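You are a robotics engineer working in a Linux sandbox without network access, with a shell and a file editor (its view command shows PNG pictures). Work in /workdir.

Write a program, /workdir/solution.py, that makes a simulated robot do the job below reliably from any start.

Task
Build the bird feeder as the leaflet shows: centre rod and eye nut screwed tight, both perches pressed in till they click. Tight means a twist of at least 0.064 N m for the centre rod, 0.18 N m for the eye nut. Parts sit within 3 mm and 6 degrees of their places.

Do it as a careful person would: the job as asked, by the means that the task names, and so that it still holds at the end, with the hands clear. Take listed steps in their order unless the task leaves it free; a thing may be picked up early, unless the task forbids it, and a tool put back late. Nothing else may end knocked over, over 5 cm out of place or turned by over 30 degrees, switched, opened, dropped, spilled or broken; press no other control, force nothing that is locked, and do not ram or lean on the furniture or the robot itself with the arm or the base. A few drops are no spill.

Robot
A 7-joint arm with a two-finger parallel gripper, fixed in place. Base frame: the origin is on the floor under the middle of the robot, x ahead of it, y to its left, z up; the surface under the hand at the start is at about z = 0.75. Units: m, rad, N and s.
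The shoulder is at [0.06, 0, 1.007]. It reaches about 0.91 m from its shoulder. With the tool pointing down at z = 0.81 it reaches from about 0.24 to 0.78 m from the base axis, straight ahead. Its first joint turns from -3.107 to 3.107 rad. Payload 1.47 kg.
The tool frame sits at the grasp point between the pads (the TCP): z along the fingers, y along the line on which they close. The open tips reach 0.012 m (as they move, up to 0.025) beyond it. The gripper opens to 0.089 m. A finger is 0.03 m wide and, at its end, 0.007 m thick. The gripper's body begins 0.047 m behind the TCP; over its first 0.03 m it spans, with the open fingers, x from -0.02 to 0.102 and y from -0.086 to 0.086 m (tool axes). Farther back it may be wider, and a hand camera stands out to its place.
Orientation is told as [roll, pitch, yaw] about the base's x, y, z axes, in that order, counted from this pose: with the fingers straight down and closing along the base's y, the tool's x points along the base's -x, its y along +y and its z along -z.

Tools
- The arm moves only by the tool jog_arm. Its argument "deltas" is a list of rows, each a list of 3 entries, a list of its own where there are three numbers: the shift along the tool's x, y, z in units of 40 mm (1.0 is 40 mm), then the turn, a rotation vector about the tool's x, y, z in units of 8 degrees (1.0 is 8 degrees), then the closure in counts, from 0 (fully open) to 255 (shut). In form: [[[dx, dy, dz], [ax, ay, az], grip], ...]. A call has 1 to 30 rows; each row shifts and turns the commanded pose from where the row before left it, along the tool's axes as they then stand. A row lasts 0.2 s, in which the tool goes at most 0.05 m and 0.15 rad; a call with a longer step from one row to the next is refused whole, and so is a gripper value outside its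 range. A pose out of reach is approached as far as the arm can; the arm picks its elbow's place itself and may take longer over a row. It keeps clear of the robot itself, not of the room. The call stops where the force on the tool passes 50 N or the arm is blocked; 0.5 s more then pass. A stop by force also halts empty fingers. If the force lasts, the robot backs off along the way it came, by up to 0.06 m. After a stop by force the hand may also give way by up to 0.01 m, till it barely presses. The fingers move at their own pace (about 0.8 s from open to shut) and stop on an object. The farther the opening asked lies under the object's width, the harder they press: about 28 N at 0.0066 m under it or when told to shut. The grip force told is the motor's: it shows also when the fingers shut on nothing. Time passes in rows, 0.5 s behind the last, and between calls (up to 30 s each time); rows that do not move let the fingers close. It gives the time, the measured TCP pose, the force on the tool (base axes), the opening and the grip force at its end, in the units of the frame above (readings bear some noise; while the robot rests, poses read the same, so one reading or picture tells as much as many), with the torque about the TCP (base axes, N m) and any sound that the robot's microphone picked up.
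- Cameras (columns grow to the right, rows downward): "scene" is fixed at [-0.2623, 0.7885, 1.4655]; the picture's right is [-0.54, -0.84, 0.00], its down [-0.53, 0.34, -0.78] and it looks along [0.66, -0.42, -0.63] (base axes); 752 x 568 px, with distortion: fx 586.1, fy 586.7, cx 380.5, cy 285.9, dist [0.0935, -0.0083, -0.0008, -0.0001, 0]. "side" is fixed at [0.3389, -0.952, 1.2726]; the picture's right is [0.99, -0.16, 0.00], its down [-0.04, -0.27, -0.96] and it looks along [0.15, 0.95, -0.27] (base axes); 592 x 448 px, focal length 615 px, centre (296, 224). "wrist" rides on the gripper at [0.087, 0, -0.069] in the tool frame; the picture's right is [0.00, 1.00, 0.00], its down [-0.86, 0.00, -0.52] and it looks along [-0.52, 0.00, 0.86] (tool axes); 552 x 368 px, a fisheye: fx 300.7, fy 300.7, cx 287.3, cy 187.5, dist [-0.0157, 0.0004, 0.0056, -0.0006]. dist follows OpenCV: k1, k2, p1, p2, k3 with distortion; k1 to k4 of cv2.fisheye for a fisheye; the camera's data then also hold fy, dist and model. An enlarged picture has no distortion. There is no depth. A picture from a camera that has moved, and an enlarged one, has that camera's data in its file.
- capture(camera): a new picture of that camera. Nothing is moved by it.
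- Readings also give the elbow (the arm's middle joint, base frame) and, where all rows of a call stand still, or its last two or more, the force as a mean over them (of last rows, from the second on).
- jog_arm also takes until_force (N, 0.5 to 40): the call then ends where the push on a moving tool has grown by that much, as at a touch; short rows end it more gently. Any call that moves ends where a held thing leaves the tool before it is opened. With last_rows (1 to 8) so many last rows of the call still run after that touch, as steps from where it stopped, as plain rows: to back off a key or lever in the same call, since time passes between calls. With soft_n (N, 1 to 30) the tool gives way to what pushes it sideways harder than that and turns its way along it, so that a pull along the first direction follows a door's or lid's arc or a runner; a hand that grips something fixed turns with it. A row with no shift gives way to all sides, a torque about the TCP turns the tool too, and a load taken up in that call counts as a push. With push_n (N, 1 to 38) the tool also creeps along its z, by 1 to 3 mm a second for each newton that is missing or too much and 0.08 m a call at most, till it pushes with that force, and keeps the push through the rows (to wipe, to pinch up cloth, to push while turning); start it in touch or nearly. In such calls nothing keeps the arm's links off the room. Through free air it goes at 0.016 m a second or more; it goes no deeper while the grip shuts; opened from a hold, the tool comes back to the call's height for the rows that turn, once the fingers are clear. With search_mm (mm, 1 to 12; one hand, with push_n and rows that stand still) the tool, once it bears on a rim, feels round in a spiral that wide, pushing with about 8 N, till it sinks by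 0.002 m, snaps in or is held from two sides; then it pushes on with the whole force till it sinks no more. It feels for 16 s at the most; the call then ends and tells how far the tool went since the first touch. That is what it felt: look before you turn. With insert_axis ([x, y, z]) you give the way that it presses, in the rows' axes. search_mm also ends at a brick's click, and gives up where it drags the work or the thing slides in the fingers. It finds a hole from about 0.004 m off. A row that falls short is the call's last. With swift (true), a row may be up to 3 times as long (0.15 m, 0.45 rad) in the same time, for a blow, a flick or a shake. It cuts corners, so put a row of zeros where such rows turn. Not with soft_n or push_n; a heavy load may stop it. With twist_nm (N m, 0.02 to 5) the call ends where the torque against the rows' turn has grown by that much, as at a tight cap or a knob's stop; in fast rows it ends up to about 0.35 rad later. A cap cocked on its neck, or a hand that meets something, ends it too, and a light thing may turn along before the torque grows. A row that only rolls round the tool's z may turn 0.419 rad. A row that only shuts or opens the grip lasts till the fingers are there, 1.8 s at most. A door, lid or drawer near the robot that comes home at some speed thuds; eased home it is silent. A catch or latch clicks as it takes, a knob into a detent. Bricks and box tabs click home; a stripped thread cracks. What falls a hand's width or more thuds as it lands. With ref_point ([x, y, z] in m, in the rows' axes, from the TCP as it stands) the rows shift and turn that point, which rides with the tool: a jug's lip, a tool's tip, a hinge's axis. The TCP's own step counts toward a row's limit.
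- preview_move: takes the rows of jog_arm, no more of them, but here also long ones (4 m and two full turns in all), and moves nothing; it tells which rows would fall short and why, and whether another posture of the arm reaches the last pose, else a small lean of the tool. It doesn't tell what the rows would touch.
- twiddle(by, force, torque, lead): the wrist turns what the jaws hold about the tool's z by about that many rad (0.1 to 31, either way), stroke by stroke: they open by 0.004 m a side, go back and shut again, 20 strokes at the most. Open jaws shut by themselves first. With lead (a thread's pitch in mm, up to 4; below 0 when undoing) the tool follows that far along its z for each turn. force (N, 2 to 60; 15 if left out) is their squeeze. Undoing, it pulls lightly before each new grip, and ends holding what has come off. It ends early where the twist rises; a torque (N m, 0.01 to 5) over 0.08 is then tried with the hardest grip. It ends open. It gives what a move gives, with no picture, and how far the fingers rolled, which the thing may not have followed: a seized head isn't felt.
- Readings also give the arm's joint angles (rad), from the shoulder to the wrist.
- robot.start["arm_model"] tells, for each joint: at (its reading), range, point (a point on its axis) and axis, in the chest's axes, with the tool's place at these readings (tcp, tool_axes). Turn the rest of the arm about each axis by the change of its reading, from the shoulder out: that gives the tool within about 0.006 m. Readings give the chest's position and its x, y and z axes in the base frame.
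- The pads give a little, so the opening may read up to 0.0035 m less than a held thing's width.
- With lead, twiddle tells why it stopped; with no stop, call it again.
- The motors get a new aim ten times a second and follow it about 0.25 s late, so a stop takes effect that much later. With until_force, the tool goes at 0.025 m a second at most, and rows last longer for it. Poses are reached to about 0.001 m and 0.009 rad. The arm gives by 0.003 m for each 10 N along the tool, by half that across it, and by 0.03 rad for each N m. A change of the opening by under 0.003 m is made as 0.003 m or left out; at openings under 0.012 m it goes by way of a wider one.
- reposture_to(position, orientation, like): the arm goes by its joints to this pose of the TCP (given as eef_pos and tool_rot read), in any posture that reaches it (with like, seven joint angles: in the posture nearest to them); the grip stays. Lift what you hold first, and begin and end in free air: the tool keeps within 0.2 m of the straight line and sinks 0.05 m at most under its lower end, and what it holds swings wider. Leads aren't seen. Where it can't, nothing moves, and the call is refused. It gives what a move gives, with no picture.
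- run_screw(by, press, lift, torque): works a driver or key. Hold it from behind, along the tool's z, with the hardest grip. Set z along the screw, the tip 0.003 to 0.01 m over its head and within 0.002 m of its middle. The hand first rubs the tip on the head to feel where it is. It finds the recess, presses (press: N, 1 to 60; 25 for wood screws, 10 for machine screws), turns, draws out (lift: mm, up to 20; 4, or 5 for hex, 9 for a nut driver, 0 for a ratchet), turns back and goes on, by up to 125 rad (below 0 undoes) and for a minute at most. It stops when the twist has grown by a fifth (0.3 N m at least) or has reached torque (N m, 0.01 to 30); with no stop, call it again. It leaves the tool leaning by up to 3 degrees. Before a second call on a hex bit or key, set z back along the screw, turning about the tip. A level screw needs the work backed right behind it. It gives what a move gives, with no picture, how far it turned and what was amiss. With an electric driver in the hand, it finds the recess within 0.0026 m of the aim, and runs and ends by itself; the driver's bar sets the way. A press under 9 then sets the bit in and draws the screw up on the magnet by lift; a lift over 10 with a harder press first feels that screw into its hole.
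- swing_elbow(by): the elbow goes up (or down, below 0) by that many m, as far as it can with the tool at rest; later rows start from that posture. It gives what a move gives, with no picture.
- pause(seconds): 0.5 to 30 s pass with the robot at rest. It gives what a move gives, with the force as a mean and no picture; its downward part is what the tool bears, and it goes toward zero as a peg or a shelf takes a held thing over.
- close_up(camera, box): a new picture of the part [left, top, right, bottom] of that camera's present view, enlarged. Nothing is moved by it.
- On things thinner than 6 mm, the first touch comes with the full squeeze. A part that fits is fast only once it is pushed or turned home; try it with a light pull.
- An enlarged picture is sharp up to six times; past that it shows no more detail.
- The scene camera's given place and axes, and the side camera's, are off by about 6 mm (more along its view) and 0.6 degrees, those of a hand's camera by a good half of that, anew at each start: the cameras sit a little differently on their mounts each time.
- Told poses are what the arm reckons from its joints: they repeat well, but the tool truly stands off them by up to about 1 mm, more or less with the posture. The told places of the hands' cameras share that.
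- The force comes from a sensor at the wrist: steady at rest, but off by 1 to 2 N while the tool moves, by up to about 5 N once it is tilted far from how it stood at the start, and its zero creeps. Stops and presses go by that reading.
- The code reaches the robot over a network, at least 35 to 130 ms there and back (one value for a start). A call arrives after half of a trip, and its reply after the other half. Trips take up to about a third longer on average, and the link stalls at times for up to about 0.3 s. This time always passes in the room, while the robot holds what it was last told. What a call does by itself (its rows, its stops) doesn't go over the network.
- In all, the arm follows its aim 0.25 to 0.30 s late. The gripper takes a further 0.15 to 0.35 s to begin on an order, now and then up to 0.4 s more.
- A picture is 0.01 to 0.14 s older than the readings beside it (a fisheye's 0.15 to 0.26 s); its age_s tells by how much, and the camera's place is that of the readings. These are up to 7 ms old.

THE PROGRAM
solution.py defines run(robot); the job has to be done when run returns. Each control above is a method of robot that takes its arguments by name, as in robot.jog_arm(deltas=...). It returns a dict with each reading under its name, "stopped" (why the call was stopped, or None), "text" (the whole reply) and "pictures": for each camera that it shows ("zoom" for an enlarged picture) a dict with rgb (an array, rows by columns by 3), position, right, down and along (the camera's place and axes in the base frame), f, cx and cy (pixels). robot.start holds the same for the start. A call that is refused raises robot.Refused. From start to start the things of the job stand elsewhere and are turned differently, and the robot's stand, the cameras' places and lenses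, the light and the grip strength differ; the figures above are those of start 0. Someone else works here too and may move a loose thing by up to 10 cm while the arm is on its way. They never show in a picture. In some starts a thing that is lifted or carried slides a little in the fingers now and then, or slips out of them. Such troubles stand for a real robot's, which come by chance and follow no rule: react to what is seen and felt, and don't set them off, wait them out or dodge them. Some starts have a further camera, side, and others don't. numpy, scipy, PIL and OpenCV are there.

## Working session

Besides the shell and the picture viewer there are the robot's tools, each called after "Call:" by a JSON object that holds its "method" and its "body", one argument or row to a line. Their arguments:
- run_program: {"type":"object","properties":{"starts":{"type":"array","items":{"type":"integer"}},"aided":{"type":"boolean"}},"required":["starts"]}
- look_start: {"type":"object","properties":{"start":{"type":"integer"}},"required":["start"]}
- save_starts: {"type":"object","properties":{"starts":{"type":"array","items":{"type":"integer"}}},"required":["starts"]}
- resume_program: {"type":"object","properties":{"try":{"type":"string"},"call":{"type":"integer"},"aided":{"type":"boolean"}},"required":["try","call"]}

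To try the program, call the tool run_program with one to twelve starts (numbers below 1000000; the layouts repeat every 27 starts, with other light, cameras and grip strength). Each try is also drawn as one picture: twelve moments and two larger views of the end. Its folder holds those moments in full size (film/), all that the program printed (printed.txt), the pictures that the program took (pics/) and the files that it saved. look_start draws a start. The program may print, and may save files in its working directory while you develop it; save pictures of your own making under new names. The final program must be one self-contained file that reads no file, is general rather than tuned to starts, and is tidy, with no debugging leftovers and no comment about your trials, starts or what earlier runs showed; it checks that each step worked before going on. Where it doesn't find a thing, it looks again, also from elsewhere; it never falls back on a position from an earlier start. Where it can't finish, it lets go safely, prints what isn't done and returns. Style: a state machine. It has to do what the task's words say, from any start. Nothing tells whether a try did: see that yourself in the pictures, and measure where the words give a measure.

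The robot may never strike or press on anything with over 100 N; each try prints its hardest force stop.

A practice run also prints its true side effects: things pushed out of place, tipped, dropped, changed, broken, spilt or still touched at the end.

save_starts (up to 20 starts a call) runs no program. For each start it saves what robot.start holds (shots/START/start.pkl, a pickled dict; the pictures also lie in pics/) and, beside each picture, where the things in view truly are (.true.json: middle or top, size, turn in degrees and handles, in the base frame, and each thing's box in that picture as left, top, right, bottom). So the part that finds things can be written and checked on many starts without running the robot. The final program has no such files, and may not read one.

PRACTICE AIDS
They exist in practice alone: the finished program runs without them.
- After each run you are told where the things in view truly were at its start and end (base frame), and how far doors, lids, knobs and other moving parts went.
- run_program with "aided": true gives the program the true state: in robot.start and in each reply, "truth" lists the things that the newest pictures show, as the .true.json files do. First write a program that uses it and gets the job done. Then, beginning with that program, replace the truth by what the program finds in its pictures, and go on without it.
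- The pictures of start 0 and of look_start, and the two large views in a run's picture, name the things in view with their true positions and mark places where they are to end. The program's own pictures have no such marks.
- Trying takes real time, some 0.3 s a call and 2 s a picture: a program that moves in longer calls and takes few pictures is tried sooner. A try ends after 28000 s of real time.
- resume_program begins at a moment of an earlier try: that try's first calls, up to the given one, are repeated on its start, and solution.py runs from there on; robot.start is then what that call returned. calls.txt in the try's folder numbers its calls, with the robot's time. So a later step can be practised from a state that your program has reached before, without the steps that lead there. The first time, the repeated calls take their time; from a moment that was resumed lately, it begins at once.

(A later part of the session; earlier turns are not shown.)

```bash
cd /workdir/dev; ls; wc -l src/*; df -h /workdir | tail -1; cat src/a_geometry.py src/b_shapes.py
```

```text
core.py
harness.py
mk.py
mont.py
ms.py
old
probe_survey.py
rp.py
sb.py
sh.py
slides.py
src
t1.py
t10.py
t11.py
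t12.py
t13.py
t14.py
t15.py
t16.py
t17.py
t2.py
t20.py
t21.py
t22.py
t3.py
t4.py
t5.py
t6.py
t7.py
t8.py
t9.py
x0.py
x1.py
x2.py
x3.py
x4.py
   255 src/a_geometry.py
   262 src/b_shapes.py
   225 src/c_vision.py
   213 src/d_arm.py
   178 src/e_find.py
   120 src/f_world.py
   131 src/g_eyes.py
   131 src/h_plan.py
   541 src/i_build.py
  2056 total
/dev/vda        252G   13G   69G  16% /
"""Builds the bird feeder of the leaflet with one arm, a hand camera and a wrist force sensor.

Lengths are in mm and poses are 4 x 4 matrices; only the class Arm speaks the robot's units.
"""
import collections
import contextlib
import functools
import itertools

import cv2
import numpy as np
from scipy.ndimage import gaussian_filter1d
from scipy.optimize import least_squares
from scipy.spatial import ConvexHull
from scipy.spatial.transform import Rotation

# ----------------------------------------------------------------------------------------------
# Geometry
# ----------------------------------------------------------------------------------------------
X, Y, Z = np.eye(3)
rad = np.radians


def unit(vector):
    return np.asarray(vector, float) / (np.linalg.norm(vector) + 1e-12)


def shift(x, y=None, z=None):
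    pose = np.eye(4)
    pose[:3, 3] = x if y is None else (x, y, z)
    return pose


def turn(rotation_vector):
    pose = np.eye(4)
    pose[:3, :3] = cv2.Rodrigues(np.asarray(rotation_vector, float))[0]
    return pose


def frame(origin, y_axis, z_axis):
    """The pose with this origin and z axis whose y axis is nearest to y_axis."""
    pose = shift(origin)
    z_axis = unit(z_axis)
    x_axis = unit(np.cross(y_axis, z_axis))
    pose[:3, :3] = np.column_stack([x_axis, np.cross(z_axis, x_axis), z_axis])
    return pose


def motion(six):
    """A small motion from three shifts and a rotation vector."""
    return shift(six[:3]) @ turn(six[3:])


def inverse(pose):
    result = np.eye(4)
    result[:3, :3] = pose[:3, :3].T
    result[:3, 3] = -pose[:3, :3].T @ pose[:3, 3]
    return result


def apply(pose, points):
    return np.asarray(points, float) @ pose[:3, :3].T + pose[:3, 3]


def rotation_vector(pose):
    return Rotation.from_matrix(pose[:3, :3]).as_rotvec()


def difference(a, b):
    """The motion, as six numbers in a's axes, that takes pose a to pose b."""
    step = inverse(a) @ b
    return np.concatenate([step[:3, 3], rotation_vector(step)])


def apart(a, b):
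    """The distance and the angle between two poses."""
    six = difference(a, b)
    return np.linalg.norm(six[:3]), np.linalg.norm(six[3:])


def between(a, b, share):
    return a @ motion(difference(a, b) * share)


def steps(waypoints, length, angle):
    """The poses along straight lines through the waypoints, no farther apart than this length and angle."""
    path = [waypoints[0]]
    for start, goal in itertools.pairwise(waypoints):
        count = max(1, int(np.ceil(max(np.divide(apart(start, goal), (length, angle))) - 1e-6)))
        path += [between(start, goal, (k + 1) / count) for k in range(count)]
    return path


def raised(pose, height):
    return shift(0, 0, height) @ pose


def heading(vector):
    return np.arctan2(vector[1], vector[0])


def pointing(azimuth, slant):
    """The direction that is so far off straight down, towards an azimuth."""
    return np.array([np.cos(azimuth) * np.sin(slant), np.sin(azimuth) * np.sin(slant), -np.cos(slant)])


def about(point, rotation_vector):
    """A turn about a point."""
    return shift(point) @ turn(rotation_vector) @ shift(-np.asarray(point, float))


def angle_between(a, b):
    return np.arccos(np.clip(unit(a) @ unit(b), -1, 1))


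def ring(centre, radius, axis=Z, count=24):
    angles = np.arange(count) * 2 * np.pi / count
    axes = frame(centre, Y if abs(axis[1]) < 0.9 else X, axis)
    return apply(axes, np.column_stack([np.cos(angles), np.sin(angles), 0 * angles]) * radius)


def rectangle(x, y, z, length, width):
    signs = np.array([(-1, -1, 0), (1, -1, 0), (1, 1, 0), (-1, 1, 0)])
    return signs * (length / 2, width / 2, 0) + (x, y, z)


def ball(centre, radius):
    return np.concatenate([ring(centre, radius, axis, 8) for axis in (X, Y, Z)])


def within(points, low, high, margin):
    margin = max(margin, 0)
    return points[((points > low - margin) & (points < high + margin)).all(1)]


class Solid:
    """A convex body."""

    def __init__(self, corners):
        hull = ConvexHull(corners)
        self.corners = hull.points[hull.vertices]
        planes = np.unique(hull.equations.round(5), axis=0)
        self.normals, self.offsets = planes[:, :3], planes[:, 3]
        self.low, self.high = self.corners.min(0), self.corners.max(0)
        self.centre = (self.low + self.high) / 2
        self.radius = np.linalg.norm(self.corners - self.centre, axis=1).max()
        self.edges = [hull.points[np.delete(face, k)]
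                      for index, face in enumerate(hull.simplices) for k, other in enumerate(hull.neighbors[index])
                      if index < other and hull.equations[index, :3] @ hull.equations[other, :3] < 0.9999]

    def distance(self, points):
        """A lower bound of the distance of points, negative inside."""
        return (points @ self.normals.T + self.offsets).max(1)

    def hides(self, eye, points, skin):
        """Whether the body, grown by skin, cuts the lines from the eye to the points."""
        start = self.normals @ eye + self.offsets - skin
        slope = (points - eye) @ self.normals.T
        cut = -start / np.where(np.abs(slope) < 1e-9, 1e-9, slope)
        enter = np.where(slope <= -1e-9, cut, 0).max(1)
        leave = np.minimum(np.where(slope > -1e-9, cut, 1).min(1), 1)
        return enter < leave


class Shape:
    """A rigid thing: convex solids, and the straight and round outlines that a camera sees."""

    def __init__(self):
        self.solids, self.lines, self.tubes = [], [], []

    def loop(self, points):
        self.lines += list(zip(points, np.roll(points, -1, axis=0)))
        return self

    def hull(self, *corners):
        self.solids.append(Solid(np.concatenate(corners)))
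        return self

    def prism(self, outline, sweep, drawn=True):
        outline = np.asarray(outline, float)
        if drawn:
            self.loop(outline).loop(outline + sweep)
            self.lines += list(zip(outline, outline + sweep))
        return self.hull(outline, outline + sweep)

    def box(self, x, y, z, length, width, height, drawn=True):
        return self.prism(rectangle(x, y, z, length, width), height * Z, drawn)

    def cylinder(self, a, b, radius, ends=True):
        a, b = np.asarray(a, float), np.asarray(b, float)
        self.tubes.append((a, b, radius))
        if ends:
            self.loop(ring(a, radius, unit(b - a), 32)).loop(ring(b, radius, unit(b - a), 32))
        return self.prism(ring(a, radius, unit(b - a), 16 if radius > 5 else 8), b - a, drawn=False)

    def corners(self):
        return np.concatenate([solid.corners for solid in self.solids])

    def bounds(self):
        return self.corners.min(0), self.corners.max(0)

    @property
    def centre(self):
        return np.mean(self.bounds, axis=0)

    def cloud(self):
        """Points along the edges of the solids."""
        return np.concatenate([np.linspace(a, b, int(np.linalg.norm(b - a) / 2.5) + 2)
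                               for solid in self.solids for a, b in solid.edges])

    def distance(self, points, limit):
        """The least distance of the points, counted up to the limit."""
        points = within(points, *self.bounds, limit)
        for solid in self.solids if len(points) else ():
            near = within(points, solid.low, solid.high, limit)
            if len(near):
                limit = min(limit, solid.distance(near).min())
        return limit

    def room(self, other, pose, limit):
        """The distance to another shape that stands at this pose, counted up to the limit."""
        corners = apply(pose, other.corners)
        if (corners.min(0) > self.bounds[1] + limit).any() or (corners.max(0) < self.bounds[0] - limit).any():
            return limit
        limit = self.distance(apply(pose, other.cloud), limit)
        return other.distance(apply(inverse(pose), self.cloud), limit) if limit > 0 else limit

    def hides(self, eye, points, skin):
        hidden = np.zeros(len(points), bool)
        rays = points - eye
        rays /= np.linalg.norm(rays, axis=1, keepdims=True)
        for solid in self.solids:
            way = solid.centre - eye
            near = way @ way - (rays @ way) ** 2 < (solid.radius + 2 * abs(skin)) ** 2
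            if near.any():
                hidden[near] |= solid.hides(eye, points[near], skin)
        return hidden

    def outline(self, eye):
        """The lines of the shape with the flanks of its tubes, as seen from the eye."""
        lines = list(self.lines)
        for a, b, radius in self.tubes:
            axis = unit(b - a)
            out = eye - a - axis * ((eye - a) @ axis)
            lean = min(radius / (np.linalg.norm(out) + 1e-9), 1.0)
            if lean < 0.8:
                for side in (-1, 1):
                    flank = lean * unit(out) + side * np.sqrt(1 - lean ** 2) * np.cross(axis, unit(out))
                    lines.append((a + radius * flank, b + radius * flank))
        return np.array(lines, float)


# ----------------------------------------------------------------------------------------------
# The kit and the gripper. The board's frame lies on its top, under the middle of the feeder floor;
# x points to the rack of the trough boards. A part's frame lies in the middle of its foot.
# ----------------------------------------------------------------------------------------------
FLOOR_TOP = 18.0
TABLE_TOP = -12.0
GROOVE_LIP = 97.8
WIDE_OPEN = 88.8
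SIDES = (-1, 1)
DOWN = turn(np.pi * Y)
HALF_TURN = turn(np.pi * Z)


def floor_shape():
    shape = Shape().box(0, 0, 0, 240, 190, FLOOR_TOP, drawn=False)
    shape.loop(rectangle(0, 0, FLOOR_TOP, 240.6, 190.6)).loop(rectangle(0, 0, FLOOR_TOP, 88.4, 36.4))
    for side in SIDES:
        shape.loop(rectangle(side * 56, 0, FLOOR_TOP, 12.4, 60.4))
        shape.loop(rectangle(0, side * 59, FLOOR_TOP, 124.4, 6.4))
        shape.loop(ring((side * 94, 0, FLOOR_TOP), 17.2, count=36))
    return shape


def fittings_shape():
    """The racks, rests, pegs and fences on the board, and the clips on the floor."""
    shape = Shape().box(-295, -10, 0, 106, 75, 15.3).box(-295, 103, 0, 122, 58, 13.5).box(300, -115, 0, 138, 58, 11)
    shape.box(-175, 40, 0, 5, 5, 8, drawn=False)
    for side in SIDES:
        shape.box(side * 127, 0, 0, 11.6, 113.6, 8.3).box(0, side * 102, 0, 144, 11.6, 8.3)
        for other in SIDES:
            shape.box(side * 50, other * 84.2, FLOOR_TOP, 5.5, 15.9, 14)
            shape.box(310 + side * 50, -27 + other * 18, 0, 6, 17, 14, drawn=False)
    return shape


def leaflet_shape():
    """The leaflet on its easel, with the middle of its foot as origin."""
    top = 300 * np.array([0, np.sin(rad(30)), np.cos(rad(30))])
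    face = np.array([(-211, 0, 0), (211, 0, 0), top + 211 * X, top - 211 * X])
    return Shape().loop(face).hull(face, face[2:] * (1, 1.3, 0))


def rod_shape():
    shape = Shape().cylinder((0, 0, 0), (0, 0, 105), 5.9).cylinder((0, 0, 105), (0, 0, 146), 3, ends=False)
    return shape.loop(ring((0, 0, 147), 2.25, count=12))


def across_y(x, profile):
    """The outline, at this x, of which the profile gives the half with y above zero."""
    return [(x, y, z) for y, z in profile] + [(x, -y, z) for y, z in profile[::-1]]


def wedge_shape():
    return Shape().prism(across_y(-44, [(18, 0), (18, 21.5), (8, 36)]), 88 * X).loop(ring((0, 0, 36), 6.5))


def gable_shape():
    shape = Shape().prism(across_y(-6, [(45, 12), (45, 86.5), (8, 108)]), 12 * X).box(0, 0, 0, 12, 60, 12)
    for side in SIDES:
        shape.loop(np.array([(6, side * y, z) for y, z in [(32.15, 25.4), (35.85, 25.4), (35.85, 91.8), (32.15, 94)]]))
    return shape


def cup_shape():
    return Shape().cylinder((0, 0, 0), (0, 0, 32), 17).loop(ring((0, 0, 32), 15, count=32))


def roof_shape():
    shape = Shape().box(0, 0, 33, 164, 16, 24, drawn=False).loop(rectangle(0, 0, 57, 164, 16))
    for side in SIDES:
        plate = [(8, 39.2), (64, 6.7), (63.6, 0), (8, 32.8)]
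        shape.prism([(-82, side * y, z) for y, z in plate], 164 * X)
        shape.lines += [((end * 82, side * 8, 39.2), (end * 82, side * 8, 57)) for end in SIDES]
    return shape.loop(ring((0, 0, 57), 3.4, count=12))


def nut_shape():
    shape = Shape().cylinder((0, 0, 0), (0, 0, 16), 9)
    bends = ring((0, 0, 30.3), 13.6, Y, 12)
    for a, b in zip(bends, np.roll(bends, 1, axis=0)):
        shape.cylinder(a, b, 2.8, ends=False)
    return shape.loop(ring((0, 0, 0), 3, count=12))


def tip_depth(gap):
    """How far the finger tips reach beyond the tool's origin."""
    return np.sqrt(55 ** 2 - (gap / 2 - 9) ** 2) - 30.1


@functools.cache
def hand_shape(gap):
    """The gripper with its camera and the wrist, in the tool's frame."""
    shape = Shape()
    swing = turn(-X * (np.arcsin((gap / 2 - 9) / 55) + np.arcsin(9 / 55)))
    finger, knuckle = shift(0, gap / 2, tip_depth(gap)), shift(0, 35, -91) @ swing
    links = [(finger, 16, [(0, 0), (6.3, 0), (6.3, -39), (0, -39)]),
             (finger, 8, [(6, -6), (13.2, -8.3), (13.2, -40), (6, -40)]),
             (finger, 14, [(5, -40), (14, -41), (16.5, -44), (16.5, -52), (5, -52)]),
             (finger, 10, [(11, -41), (13, -41), (25, -55), (32, -57), (32, -67), (20, -67)]),
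             (knuckle, 6, [(-14, 58), (16, 55), (17, 49), (7, 0), (-7, 0)]),
             (shift(0, 20, -76) @ swing, 14, [(-14, 54), (-4, 54), (6, 0), (-6, 0)])]
    for pose, half_width, profile in links:
        outline = apply(pose, [(-half_width, y, z) for y, z in profile])
        for side in SIDES:
            shape.prism(outline * (1, side, 1), 2 * half_width * X, drawn=False)
    shape.hull(rectangle(4.5, 0, -47, 49, 104), rectangle(0, 0, -155, 74, 104))
    shape.box(-43.5, 0, -120, 23, 60, 40, drawn=False)
    shape.hull(rectangle(92, 0, -66, 34, 26), rectangle(92, 0, -100, 34, 26), rectangle(37, 0, -122, 6, 26))
    shape.hull(ring((0, 0, -155), 54, count=8), ring((0, 0, -215), 54, count=8))
    return shape.hull(ring((0, 0, -215), 54, count=8), ring((0, 0, -250), 90, count=8), ring((0, 0, -330), 90, count=8))


FLOOR, FITTINGS, LEAFLET = floor_shape(), fittings_shape(), leaflet_shape()
BOARD = Shape().box(0, -5, TABLE_TOP, 820, 330, -TABLE_TOP)


Grip = collections.namedtuple("Grip", "pose width cost skew", defaults=[np.eye(4)])


def grips(across, width, point, lean=0, depth=0.0, aside=0.0, cost=0.0):
    """The two tool poses, in a part's frame, whose pads close along `across` on a point.

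    The point lies `depth` behind the tips and `aside` off the pads' middle. Without lean (degrees), the
    fingers point down the part's z, or along its x if they close along z.
    """
    upright = frame(point, across, -Z if abs(across[2]) < 0.5 else X)
    pose = upright @ turn(Y * rad(lean)) @ shift(aside, 0, depth - tip_depth(width))
    return [Grip(pose, width, cost), Grip(pose @ HALF_TURN, width, cost)]


def corner_grips(across, width, corner, lean, cost=0.0):
    """Grips by the place of the pads' lowest corner, or without lean by the middle of their tips."""
    return grips(across, width, corner, lean, aside=16 * np.sign(lean), cost=cost)


def joined(lists):
    return [item for items in lists for item in items]


class Kind:
    """A sort of part: its shape and colour, the turns that leave it alike, how it rests, and its grips."""

    def __init__(self, shape, colour, twins, rests, grips):
        self.shape, self.colour, self.twins, self.grips = shape, colour, twins, grips
        self.rests = [raised(rest, -apply(rest, shape.corners)[:, 2].min()) for rest in rests]

    def headings(self, rest, count):
        """A resting pose turned about the vertical, in all the ways that differ."""
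        poses = []
        for pose in turns_about(Z, count):
            if not any(self.error(pose @ rest, other)[1] < 0.01 for other in poses):
                poses.append(pose @ rest)
        return poses

    def error(self, pose, place):
        """How far the part's middle is from that of a place, and how much it is turned from it."""
        likeness = max(np.trace(place[:3, :3].T @ pose[:3, :3] @ twin[:3, :3]) for twin in self.twins)
        distance = np.linalg.norm(apply(pose, self.shape.centre) - apply(place, self.shape.centre))
        return distance, np.arccos(np.clip((likeness - 1) / 2, -1, 1))


def turns_about(axis, count):
    return [turn(axis * 2 * np.pi * k / count) for k in range(count)]


UPRIGHT, ON_SIDE = np.eye(4), turn(X * rad(90))

ROD = Kind(rod_shape(), "grey", turns_about(Z, 24), [UPRIGHT], grips(Y, 12, (0, 0, 80)))

WEDGE_RESTS = [UPRIGHT, turn(-Y * rad(90)), ON_SIDE, turn(X * rad(124.6)), DOWN]
WEDGE = Kind(wedge_shape(), "wood", turns_about(Z, 2), WEDGE_RESTS, joined(
    [corner_grips(Y, 36, (x, 0, 6.5), lean, cost=x / 60) for x in (22, 30, 37) for lean in (15, 25, 35, 45)]
    + [grips(Y, 36, (x, 0, 6), cost=x / 40) for x in (0, 25)]
    + [grips(Y, 36, (x, 0, 14), lean, depth=6, cost=1) for x, lean in ((24, 70), (24, 90), (24, 135), (0, 180))]
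    + [grips(Z, 36, (x, 0, 18), side * lean, depth=depth, cost=1)
       for side in SIDES for x, lean, depth in ((-24, 45, 4), (-24, 60, 4), (0, 90, 2), (0, 90, 8))]))

GABLE = Kind(gable_shape(), "wood", [UPRIGHT], [UPRIGHT], joined(
    grips(X, 12, (0, y, z), lean, cost=abs(y) / 60 + (z - 80) / 30)
    for y in (-18, 0, 18) for z in (80, 86, 92) for lean in (-20, 0, 20)))

PANE = Kind(Shape().box(0, 0, 0, 107, 3, 60), "blue", turns_about(Z, 2), [UPRIGHT], joined(
    corner_grips(Y, 3, (x, 0, z), lean, cost=abs(x) / 60 + (z - 40) / 20)
    for x in (0, 14, 22, 28) for z in (40, 45, 50) for lean in (0, 12, 24, 36)))

TROUGH = Kind(Shape().box(0, 0, 0, 124, 6, 28), "green", turns_about(Z, 2), [UPRIGHT], joined(
    grips(Y, 6, (x, 0, 10 + 16 * np.sin(rad(lean))), lean, cost=(x - 66) / 4)
    for x in (66, 68, 70) for lean in (15, 20, 25, 30)))

OTHER_END = shift(0, 0, 32) @ DOWN
CUP = Kind(cup_shape(), "gold", turns_about(Z, 24), [UPRIGHT, ON_SIDE, DOWN], joined(
    [grips(Y, 34, (0, 0, 14))]
    + [corner_grips(Y, 34, (x, 0, 11.5), lean, cost=0.3)
       for x, lean in ((15, 15), (13, 28), (11, 36), (8, 45), (5, 54), (3, 62))]
    + [grips(Y, 34, (0, 0, 16), lean, depth=depth) for lean, depth in ((90, 9), (135, 4), (180, 4))]
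    + [grips(Z, 32, (0, 0, 16), depth=9, cost=0.5)]))

PERCH = Kind(Shape().cylinder(-85 * X, 85 * X, 4.5), "wood",
             [half @ roll for half in turns_about(Z, 2) for roll in turns_about(X, 36)], [UPRIGHT],
             grips(Y, 9, (0, 0, 0), depth=6) + grips(Y, 9, (0, 0, 0), depth=3.5, cost=1))
FINGERTIPS = grips(X, 0, (0, 0, 0), depth=-4.5) + grips(Y, 0, (0, 0, 0), depth=-4.5, cost=2)

ROOF = Kind(roof_shape(), "green", turns_about(Z, 2), [UPRIGHT], [
    grip._replace(skew=about(41.5 * Z, X * rad(skew)))
    for x in (0, 20, 40, 60) for lean in (0, 12, 24, 36) for skew in (0, -7, 7, -14, 14)
    for grip in corner_grips(Y, 16, (x, 0, 41.5), lean, cost=x / 40 + abs(skew) / 2)])

NUT_RESTS = [UPRIGHT, turn(X * rad(102.5)), ON_SIDE] + [ON_SIDE @ turn(Z * rad(side * 27)) for side in SIDES]
NUT = Kind(nut_shape(), "gold", turns_about(Z, 2), NUT_RESTS, joined(
    [grips(Y, 5.6, (0, 0, 19))]
    + [grips(X, 32.8, (0, 0, 30.3), lean, depth=edge, aside=edge - 16, cost=5 - edge)
       for lean in (35, 42, 50, 58, 65) for edge in (3.2, 4, 5)]
    + [grips((np.cos(roll), np.sin(roll), 0), 18, (0, 0, -3), 90, depth=3.5) for roll in rad([-15, 0, 15])]))


class Part:
    """One part: where it is to end, and where it is thought to be, both in the board's frame.

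    On its way down it can first touch at `entry` above its place, and it is let go at `release` above it.
    A part with a thread is tight at `twist`, in N m.
    """

    def __init__(self, name, kind, place, entry, release=0.0, rack=None, twist=0.0):
        self.name, self.kind, self.shape = name, kind, kind.shape
        self.place, self.release, self.rim, self.twist = place, release, entry - release, twist
        self.pose = self.rack = rack
        self.fast = not twist and kind is not PERCH
        self.fitted = self.doubted = False

    def offset(self):
        return apply(self.pose, self.shape.centre) - apply(self.place, self.shape.centre)

    def near_place(self):
        return np.linalg.norm(self.offset()[:2]) < 15

    def engaged(self):
        """Whether it has been put on its thread or its clips."""
        return np.linalg.norm(self.offset()[:2]) < 4 and self.offset()[2] < self.release + 3

    def sits(self):
        distance, angle = self.kind.error(self.pose, self.place)
        return distance < 2.4 and angle < rad(5)


def kit():
    """The parts in the leaflet's order."""
    return [Part("centre rod", ROD, shift(0, 0, 6.5), 15, 6, rack=shift(-175, -105, 0), twist=0.064),
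            Part("seed wedge", WEDGE, shift(0, 0, 6), 147, 7),
            Part("first gable wall", GABLE, shift(56, 0, 6) @ HALF_TURN, 12, rack=shift(-255, -10, 4) @ HALF_TURN),
            Part("second gable wall", GABLE, shift(-56, 0, 6), 12, rack=shift(-335, -10, 4)),
            Part("first pane", PANE, shift(0, 34, 32), 69, rack=shift(-295, 83, 4)),
            Part("second pane", PANE, shift(0, -34, 32), 69, rack=shift(-295, 123, 4)),
            Part("first trough board", TROUGH, shift(0, 59, 6), 12, 5, rack=shift(300, -95, 4)),
            Part("second trough board", TROUGH, shift(0, -59, 6), 12, 5, rack=shift(300, -135, 4)),
            Part("first seed cup", CUP, shift(94, 0, 6), 12, 1),
            Part("second seed cup", CUP, shift(-94, 0, 6), 12, 1),
            Part("first perch", PERCH, shift(0, 84.2, 30.5), 6.5, 3.5, rack=shift(310, -9, 12.5)),
            Part("second perch", PERCH, shift(0, -84.2, 30.5), 6.5, 3.5, rack=shift(310, -45, 12.5)),
            Part("roof", ROOF, shift(0, 0, 82.3), 38),
            Part("eye nut", NUT, shift(0, 0, 139.5), 14, 6, twist=0.18)]
```

```bash
cd /workdir/dev; cat src/c_vision.py src/d_arm.py
```

```text
# ----------------------------------------------------------------------------------------------
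# Fitting shapes to pictures
# ----------------------------------------------------------------------------------------------
class View:
    """A picture without distortion, the pose of its camera, and the things that block its sight."""

    def __init__(self, picture, correction=np.eye(4), blockers=()):
        self.rgb, self.focal, self.centre = picture["rgb"], picture["f"], np.array([picture["cx"], picture["cy"]])
        if "dist" in picture:
            self.straighten(picture)
        self.told = frame(np.array(picture["position"]) * 1000, picture["down"], picture["along"])
        self.pose = self.told @ correction
        self.blockers = list(blockers)
        self.size = np.array(self.rgb.shape[1::-1])
        self.smooth = cv2.GaussianBlur(self.rgb.astype(np.float32), (0, 0), 0.8)
        self.tones = np.log(self.smooth + 25)

    def straighten(self, picture):
        fisheye = picture.get("model") == "fisheye"
        size = np.array(self.rgb.shape[1::-1])
        lens = np.array([[self.focal, 0, self.centre[0]], [0, picture["fy"], self.centre[1]], [0, 0, 1]])
        if fisheye:
            self.centre, rest = self.focal * np.tan(np.array([self.centre, size - self.centre]) / self.focal)
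            size = (self.centre + rest).astype(int)
        flat = np.array([[self.focal, 0, self.centre[0]], [0, self.focal, self.centre[1]], [0, 0, 1]])
        maps = (cv2.fisheye if fisheye else cv2).initUndistortRectifyMap(
            lens, np.array(picture["dist"], float), np.eye(3), flat, size.tolist(), cv2.CV_32FC1)
        self.rgb = cv2.remap(self.rgb, *maps, cv2.INTER_LINEAR, borderMode=cv2.BORDER_REPLICATE)

    @property
    def eye(self):
        return self.pose[:3, 3]

    def project(self, points):
        local = apply(inverse(self.pose), points)
        return local[..., :2] / np.maximum(local[..., 2:], 1.0) * self.focal + self.centre

    def shows(self, pixels, margin=0):
        return ((pixels >= margin) & (pixels <= self.size - 1 - margin)).all(-1)

    def colours(self, points):
        """The colours that the picture has at these points; nan where it does not show them."""
        pixels = self.project(points)
        columns, rows = np.moveaxis(np.clip(pixels.round(), 0, self.size - 1).astype(int), -1, 0)
        return np.where(self.shows(pixels)[..., None], self.smooth[rows, columns], np.nan)

    def rays(self, pixels):
        flat = (np.asarray(pixels, float) - self.centre) / self.focal
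        return np.concatenate([flat, np.ones_like(flat[..., :1])], -1) @ self.pose[:3, :3].T

    def on_level(self, pixels, height):
        """Where the rays through these pixels meet a level plane."""
        rays = self.rays(pixels)
        return self.eye + rays * ((height - self.eye[2]) / np.minimum(rays[..., 2:], -1e-3))

    def hidden(self, points, others=(), skin=1.0):
        hidden = np.zeros(len(points), bool)
        for shape, pose in [*self.blockers, *others]:
            back = inverse(pose)
            hidden |= shape.hides(apply(back, self.eye), apply(back, points), skin)
        return hidden

    def silhouette(self, shape, pose):
        mask = np.zeros(self.rgb.shape[:2], np.uint8)
        place = inverse(self.pose) @ pose
        for solid in shape.solids:
            corners = apply(place, solid.corners)
            corners = corners[corners[:, 2] > 8]
            if len(corners) > 2:
                pixels = np.clip(corners[:, :2] / corners[:, 2:] * self.focal + self.centre, -8000, 8000)
                cv2.fillConvexPoly(mask, cv2.convexHull((4 * pixels).round().astype(np.int32)), 1, shift=2)
        return mask

    def tint(self, colour):
        """How much each pixel has of a colour, from 0 to 1."""
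        red, green, blue = np.moveaxis(np.log(self.smooth + 6), -1, 0)
        warm, yellow = red - green, green - blue
        margins = {"wood": [warm + yellow - 0.55, 2 * (warm - 0.14), 0.6 * warm + 0.45 - yellow],
                   "gold": [yellow - 0.6 * warm - 0.45, warm + 0.12],
                   "green": [yellow - warm - 0.55, -warm - 0.2],
                   "blue": [2 * (0.04 - yellow), -2 * warm],
                   "grey": [3 * (0.1 - np.abs(warm)), 3 * (0.12 - np.abs(yellow))]}[colour]
        return np.clip(0.5 + np.min(margins, axis=0) / 0.2, 0, 1)

    def reduced(self, focal):
        """The same view with no longer a focal length than this."""
        scale = min(1.0, focal / self.focal)
        rgb = cv2.resize(self.rgb, None, fx=scale, fy=scale, interpolation=cv2.INTER_AREA)
        cx, cy = (self.centre + 0.5) * scale - 0.5
        return View({"rgb": rgb, "f": self.focal * scale, "cx": cx, "cy": cy, "position": self.eye / 1000,
                     "down": self.pose[:3, 1], "along": self.pose[:3, 2]}, blockers=self.blockers)


Sighting = collections.namedtuple("Sighting", "pose share length")


def nudged(pose, six, pivot):
    """A pose after a small motion that is told in the axes of a pivot, which rides with it."""
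    return pose @ pivot @ motion(six) @ inverse(pivot)


class Probes:
    """Short scans across the visible outlines of a shape, and the edges that they meet."""

    SPACING = 7.0
    FAINT = 0.018

    def __init__(self, shape, pose, view, others, span, pivot=np.eye(4)):
        self.span = span
        eye = apply(inverse(pose), view.eye)
        lines = shape.outline(eye)
        ends = view.project(apply(pose, lines))
        counts = np.clip(np.linalg.norm(ends[:, 1] - ends[:, 0], axis=1) / self.SPACING, 1, 150).astype(int)
        index = np.repeat(np.arange(len(lines)), counts)
        share = np.concatenate([(np.arange(count) + 0.5) / count for count in counts])[:, None]
        points = lines[index, 0] * (1 - share) + lines[index, 1] * share
        pixels = view.project(apply(pose, points))
        keep = view.shows(pixels, 3)
        if keep.any():
            keep[keep] = ~shape.hides(eye, points[keep], -0.25) & ~view.hidden(apply(pose, points[keep]), others, 0.3)
        self.points, self.pixels, index = points[keep], pixels[keep], index[keep]
        along = ends[index, 1] - ends[index, 0]
        length = np.linalg.norm(along, axis=1, keepdims=True) + 1e-9
        self.worth = np.minimum(length[:, 0] / self.SPACING, 1.0)
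        along /= length
        self.across = along[:, ::-1] * (1, -1)
        self.slopes = np.zeros((len(index), 6))
        for k, step in enumerate(np.diag([0.01] * 3 + [1e-4] * 3)):
            moved = view.project(apply(nudged(pose, step, pivot), self.points))
            self.slopes[:, k] = ((moved - self.pixels) * self.across).sum(1) / step[k]
        self.strength = self.scan(view, along) if len(index) else np.zeros((0, 2 * span + 1))

    def scan(self, view, along):
        steps = np.arange(-self.span - 1, self.span + 2)[None, :, None]
        profile = 0
        for side in (-2.5, 0, 2.5):
            where = ((self.pixels + side * along)[:, None] + steps * self.across[:, None]).astype(np.float32)
            profile += cv2.remap(view.tones, where, None, cv2.INTER_LINEAR, borderMode=cv2.BORDER_REPLICATE) / 3
        change = (profile[:, 2:] - profile[:, :-2]) / 2
        grey = change.mean(2, keepdims=True)
        return np.sqrt(grey[..., 0] ** 2 + 4 * ((change - grey) ** 2).mean(2))

    def peaks(self):
        """For each scan, how much of an edge each pixel is, from 0 to 1."""
        strength = np.pad(self.strength, ((0, 0), (1, 1)), mode="edge")
        top = (self.strength > strength[:, :-2]) & (self.strength >= strength[:, 2:])
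        return top * self.strength ** 2 / (self.strength ** 2 + self.FAINT ** 2) * self.worth[:, None]

    def nearest(self, width):
        """The offset of the edge that each scan meets near its middle, and its weight."""
        peaks = self.peaks()
        steps = np.arange(-self.span, self.span + 1)
        best = np.clip((peaks * self.strength ** 0.5 * np.exp(-0.5 * (steps / width) ** 2)).argmax(1),
                       1, 2 * self.span - 1)
        rows = np.arange(len(best))
        low, mid, high = (self.strength[rows, best + k] for k in (-1, 0, 1))
        fine = np.clip(0.5 * (low - high) / np.minimum(low - 2 * mid + high, -1e-9), -0.5, 0.5)
        return steps[best] + fine, peaks[rows, best]


def search_edges(probes, spread, tries=2500):
    """The motion within the spread that puts the most scans on an edge."""
    span = probes[0].span
    peaks = np.concatenate([probe.peaks() for probe in probes])
    slopes = np.concatenate([probe.slopes for probe in probes])
    thin = len(peaks) // 500 + 1
    peaks, slopes = np.pad(peaks[::thin], ((0, 0), (1, 1))), slopes[::thin]
    rows = np.arange(len(peaks))
    chance = np.random.default_rng(0)
    moves, scale, blur = np.zeros((1, 6)), 0.5, max(span / 9, 1.2)
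    while True:
        blurred = gaussian_filter1d(peaks, blur, axis=1, mode="constant") * blur * 2.5
        blurred = np.tanh(1.3 * blurred)
        blurred[:, [0, -1]] = 0
        fresh = moves[chance.integers(len(moves), size=tries)] + chance.normal(size=(tries, 6)) * spread * scale
        moves = np.concatenate([moves, np.clip(fresh, -1.3 * spread, 1.3 * spread)])
        columns = np.clip(np.rint(moves @ slopes.T).astype(int) + span + 1, 0, 2 * span + 2)
        score = blurred[rows, columns].mean(1) - 0.008 * ((moves / (spread + 1e-9)) ** 2).sum(1)
        moves = moves[np.argsort(-score)[:20]]
        scale, blur, tries = scale * 0.4, max(blur * 0.6, 1.2), 800
        if scale < 0.02:
            return moves[0]


def fit(shape, pose, views, spread, others=(), pivot=np.eye(4), search=True):
    """Moves a shape, by about the spread (mm and degrees, about the pivot), till its outlines lie on edges.

    Returns the pose, the share of the visible outline that found an edge, and the length of that outline.
    """
    spread = np.concatenate([spread[:3], rad(spread[3:])])
    start = pose
    if not views:
        return Sighting(pose, 0.0, 0.0)
    if search:
        probes = [Probes(shape, pose, view, others, 2, pivot) for view in views]
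        sway = np.concatenate([np.linalg.norm(probe.slopes * spread, axis=1) for probe in probes])
        if len(sway) < 10:
            return Sighting(pose, 0.0, 0.0)
        span = int(np.clip(np.percentile(sway, 90) * 1.1, 5, 110))
        probes = [Probes(shape, pose, view, others, span, pivot) for view in views]
        pose = nudged(pose, search_edges(probes, spread), pivot)
    stiffness = 1 / (spread + 1e-6) ** 2
    for width in (3.0, 2.0, 1.5, 1.2, 1.2):
        probes = [Probes(shape, pose, view, others, 6, pivot) for view in views]
        if sum(len(probe.points) for probe in probes) < 10:
            return Sighting(pose, 0.0, 0.0)
        offsets, weights = np.concatenate([probe.nearest(width) for probe in probes], axis=1)
        slopes = np.concatenate([probe.slopes for probe in probes])
        step = settle(slopes, offsets, weights, 0.6 * width, stiffness, difference(start @ pivot, pose @ pivot))
        pose = nudged(pose, step, pivot)
    found = weights * np.exp(-0.5 * ((offsets - slopes @ step) / 1.5) ** 2)
    length = sum(probe.worth.sum() for probe in probes)
    return Sighting(pose, found.sum() / length, length)


def settle(slopes, offsets, weights, width, stiffness, strayed):
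    """The step that best explains the offsets, heedless of outliers and drawn back to where it began."""
    step = np.zeros(len(stiffness))
    for _ in range(4):
        trust = weights / (1 + ((offsets - slopes @ step) / width) ** 2) ** 2
        step = np.linalg.solve(slopes.T * trust @ slopes + np.diag(stiffness),
                               slopes.T * trust @ offsets - stiffness * strayed)
    return step


# ----------------------------------------------------------------------------------------------
# The arm
# ----------------------------------------------------------------------------------------------
class Setback(Exception):
    """A step did not go as planned."""


class Lost(Setback):
    """A part is not where it was thought to be."""


class Kinematics:
    """The arm's joint model, for telling which poses it reaches and how the wrist has to turn."""

    def __init__(self, start):
        model = start["arm_model"]
        chest = shift(np.array(start["chest position"]) * 1000)
        chest[:3, :3] = np.array(start["chest axes"]).T
        self.zero = np.array(model["at"])
        self.low, self.high = np.array(model["range"]).T
        self.points = apply(chest, np.array(model["point"]) * 1000)
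        self.axes = np.array([unit(chest[:3, :3] @ axis) for axis in model["axis"]])
        self.tool = chest @ frame(np.array(model["tcp"]) * 1000, *model["tool_axes"][1:])

    def forward(self, joints):
        """The tool's pose, and how it moves with each joint."""
        pose = np.eye(4)
        points, axes = np.empty((2, 7, 3))
        for k in range(7):
            points[k], axes[k] = apply(pose, self.points[k]), pose[:3, :3] @ self.axes[k]
            step = turn(self.axes[k] * (joints[k] - self.zero[k]))
            step[:3, 3] = self.points[k] - step[:3, :3] @ self.points[k]
            pose = pose @ step
        pose = pose @ self.tool
        return pose, np.vstack([np.cross(axes, pose[:3, 3] - points).T / 300, axes.T])

    def solve(self, pose, seed=None):
        """Joint angles with the elbow up that reach the pose with room to spare, or None."""
        if seed is None:
            bearing = heading(pose[:3, 3] - 250 * pose[:3, 2] - self.points[0])
            seed = np.array([bearing, 0.4, 0, 1.5, 0, 1.1, 0])
            seed[6] = rotation_vector(inverse(self.forward(seed)[0]) @ pose)[2]
        joints = np.array(seed, float)
        moving = [0, 1, 3, 4, 5, 6]
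        for _ in range(30):
            now, slopes = self.forward(joints)
            error = np.concatenate([(pose - now)[:3, 3] / 300, cv2.Rodrigues(pose[:3, :3] @ now[:3, :3].T)[0][:, 0]])
            if np.linalg.norm(error) < 1e-3:
                joints[6] = (joints[6] + np.pi) % (2 * np.pi) - np.pi
                roomy = (joints > self.low + 0.1).all() and (joints < self.high - 0.1).all()
                return joints if roomy and joints[3] > 0.6 and abs(joints[4]) < 2.0 else None
            slopes = slopes[:, moving]
            step = np.linalg.solve(slopes.T @ slopes + 1e-3 * np.eye(6), slopes.T @ error)
            joints[moving] += step * min(1.0, 0.5 / np.abs(step).max())
        return None


class Arm:
    """Moves the tool to poses and keeps the newest readings."""

    ROW_SHIFT, ROW_TURN, ROWS = 40.0, rad(8), 30

    def __init__(self, robot):
        self.robot = robot
        self.reply = robot.start
        self.kinematics = Kinematics(robot.start)
        self.aim = self.pose
        self.closure = 0
        self.still = True
        self.snapped = False

    @property
    def pose(self):
        pose = shift(np.array(self.reply["eef_pos"]) * 1000)
        pose[:3, :3] = Rotation.from_euler("xyz", self.reply["tool_rot"]).as_matrix()
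        return pose @ DOWN

    @property
    def gap(self):
        return self.reply["finger_gap"] * 1000

    @property
    def force(self):
        return np.array(self.reply.get("mean force", self.reply["wrist_force"]))

    @property
    def twist(self):
        return np.array(self.reply["moment"]) @ self.pose[:3, 2]

    @property
    def joints(self):
        return np.array(self.reply["joint angles"])

    def body(self):
        """The upper arm, the forearm and the hand, as shapes with their poses."""
        shoulder, elbow = self.kinematics.points[0], np.array(self.reply["elbow"]) * 1000
        links = Shape().cylinder(shoulder, elbow, 65).cylinder(elbow, apply(self.pose, -290 * Z), 70)
        return [(links, np.eye(4)), (hand_shape(round(self.gap)), self.pose)]

    def call(self, control, **arguments):
        try:
            self.reply = getattr(self.robot, control)(**arguments)
        except self.robot.Refused as refusal:
            raise Setback(f"{control} was refused: {refusal}") from refusal
        heard = " ".join(line for line in self.reply["text"].splitlines() if line.startswith("heard"))
        self.snapped |= "snap" in heard or "click" in heard
        if heard: trace(heard)
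        if "left the tool" in (self.reply["stopped"] or ""):
            self.aim, self.still = self.pose, False
            raise Lost("it slipped out of the fingers")
        return self.reply["stopped"]

    def follow(self, waypoints, step=35.0, swing=0.13, **options):
        """Goes straight from waypoint to waypoint. Returns why it stopped early, or None."""
        path = steps([self.aim, *waypoints], step, swing)
        for first in range(0, len(path) - 1, self.ROWS):
            piece = path[first:first + self.ROWS + 1]
            moves = [difference(a, b) for a, b in itertools.pairwise(piece)]
            rows = [[(move[:3] / self.ROW_SHIFT).tolist(), (move[3:] / self.ROW_TURN).tolist(), self.closure]
                    for move in moves]
            stopped = self.call("jog_arm", deltas=rows, **options)
            self.aim = piece[-1]
            self.still = apart(piece[-2], piece[-1])[0] + 100 * apart(piece[-2], piece[-1])[1] < 0.1
            if stopped:
                self.aim = self.nearest_on(piece)
                return stopped
        return None

    def nearest_on(self, path):
        """Where on a path that was cut short the commanded pose has stayed."""
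        pose = self.pose
        poses = [between(a, b, share) for a, b in itertools.pairwise(path) for share in np.linspace(0, 1, 21)]
        nearest = min(poses, key=lambda other: np.dot(apart(pose, other), (1, 100)))
        return nearest if np.dot(apart(pose, nearest), (1, 100)) < 4 else pose

    def move(self, *waypoints, step=35.0, **options):
        """Goes through free air."""
        stopped = self.follow(waypoints, step, **options)
        if stopped:
            raise Setback(f"the arm was stopped: {stopped}")
        distance, angle = apart(self.pose, self.aim)
        if distance > 1.5 or angle > 0.014:
            self.aim = self.pose
            if self.follow(waypoints[-1:], step, **options) or apart(self.pose, waypoints[-1])[0] > 4:
                self.aim = self.pose
                raise Setback("the arm does not reach its aim")

    def rise(self, height):
        """Goes straight up, as far as the arm reaches."""
        while height > 0 and self.kinematics.solve(raised(self.aim, height)) is None:
            height -= 5
        self.move(raised(self.aim, max(height, 0)), step=6)

    def rest(self, rows=2, **options):
        return self.follow([self.aim] * rows, **options)

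    def calm(self):
        """Lets the arm come to rest, for a picture or a reading."""
        if not self.still:
            self.rest(2)

    def trim(self):
        """Takes the measured pose as the commanded one; only in free air."""
        self.calm()
        self.aim = self.pose

    def feel_for_hole(self, reach):
        """Presses down and feels round in a spiral till what is held sinks in."""
        self.call("jog_arm", deltas=[[[0, 0, 0], [0, 0, 0], self.closure]] * 3, push_n=10, search_mm=reach,
                  insert_axis=(-self.pose[2, :3]).tolist())
        self.aim = self.pose

    def closure_for(self, gap):
        """Sets the opening that the next rows ask for."""
        self.closure = int(np.clip(round(255 * (1 - gap / WIDE_OPEN)), 0, 255))

    def set_gap(self, gap):
        self.closure_for(gap)
        self.rest(1)

    def untwist(self):
        """Brings an elbow that has drifted aside back over the arm, with the tool staying where it is."""
        pose = self.aim
        while abs(self.joints[2]) > 0.4:
            twist = self.joints[2]
            seed = self.joints - np.clip(twist, -0.5, 0.5) * np.array([-1, 0, 1, 0, 0, 0, 0])
            joints = self.kinematics.solve(pose, seed)
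            if joints is None or abs(joints - self.joints).max() > 1.2:
                return
            stopped = self.call("reposture_to", position=(pose[:3, 3] / 1000).tolist(), like=joints.tolist(),
                                orientation=Rotation.from_matrix((pose @ DOWN)[:3, :3]).as_euler("xyz").tolist())
            self.aim, self.still = self.pose, False
            if stopped:
                raise Setback(f"the arm was stopped: {stopped}")
            if abs(self.joints[2]) > abs(twist) - 0.1:
                return

    def route(self, start, goal):
        """A straight way on which the tool turns as the joints allow."""
        first, last = self.kinematics.solve(start), self.kinematics.solve(goal)
        if last is None:
            raise Setback("a pose is out of reach")
        first = self.joints if first is None else first
        first[6] += 2 * np.pi * round((self.joints[6] - first[6]) / (2 * np.pi)) * (start is self.aim)
        count = int(max(apart(start, goal)[0] / 35, np.abs(last - first)[4:].max() / 0.12)) + 1
        way = []
        for share in np.arange(1, count) / count:
            pose = self.kinematics.forward(first + share * (last - first))[0]
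            pose[:3, 3] = start[:3, 3] + share * (goal - start)[:3, 3]
            way.append(pose)
        return way + [goal]
```

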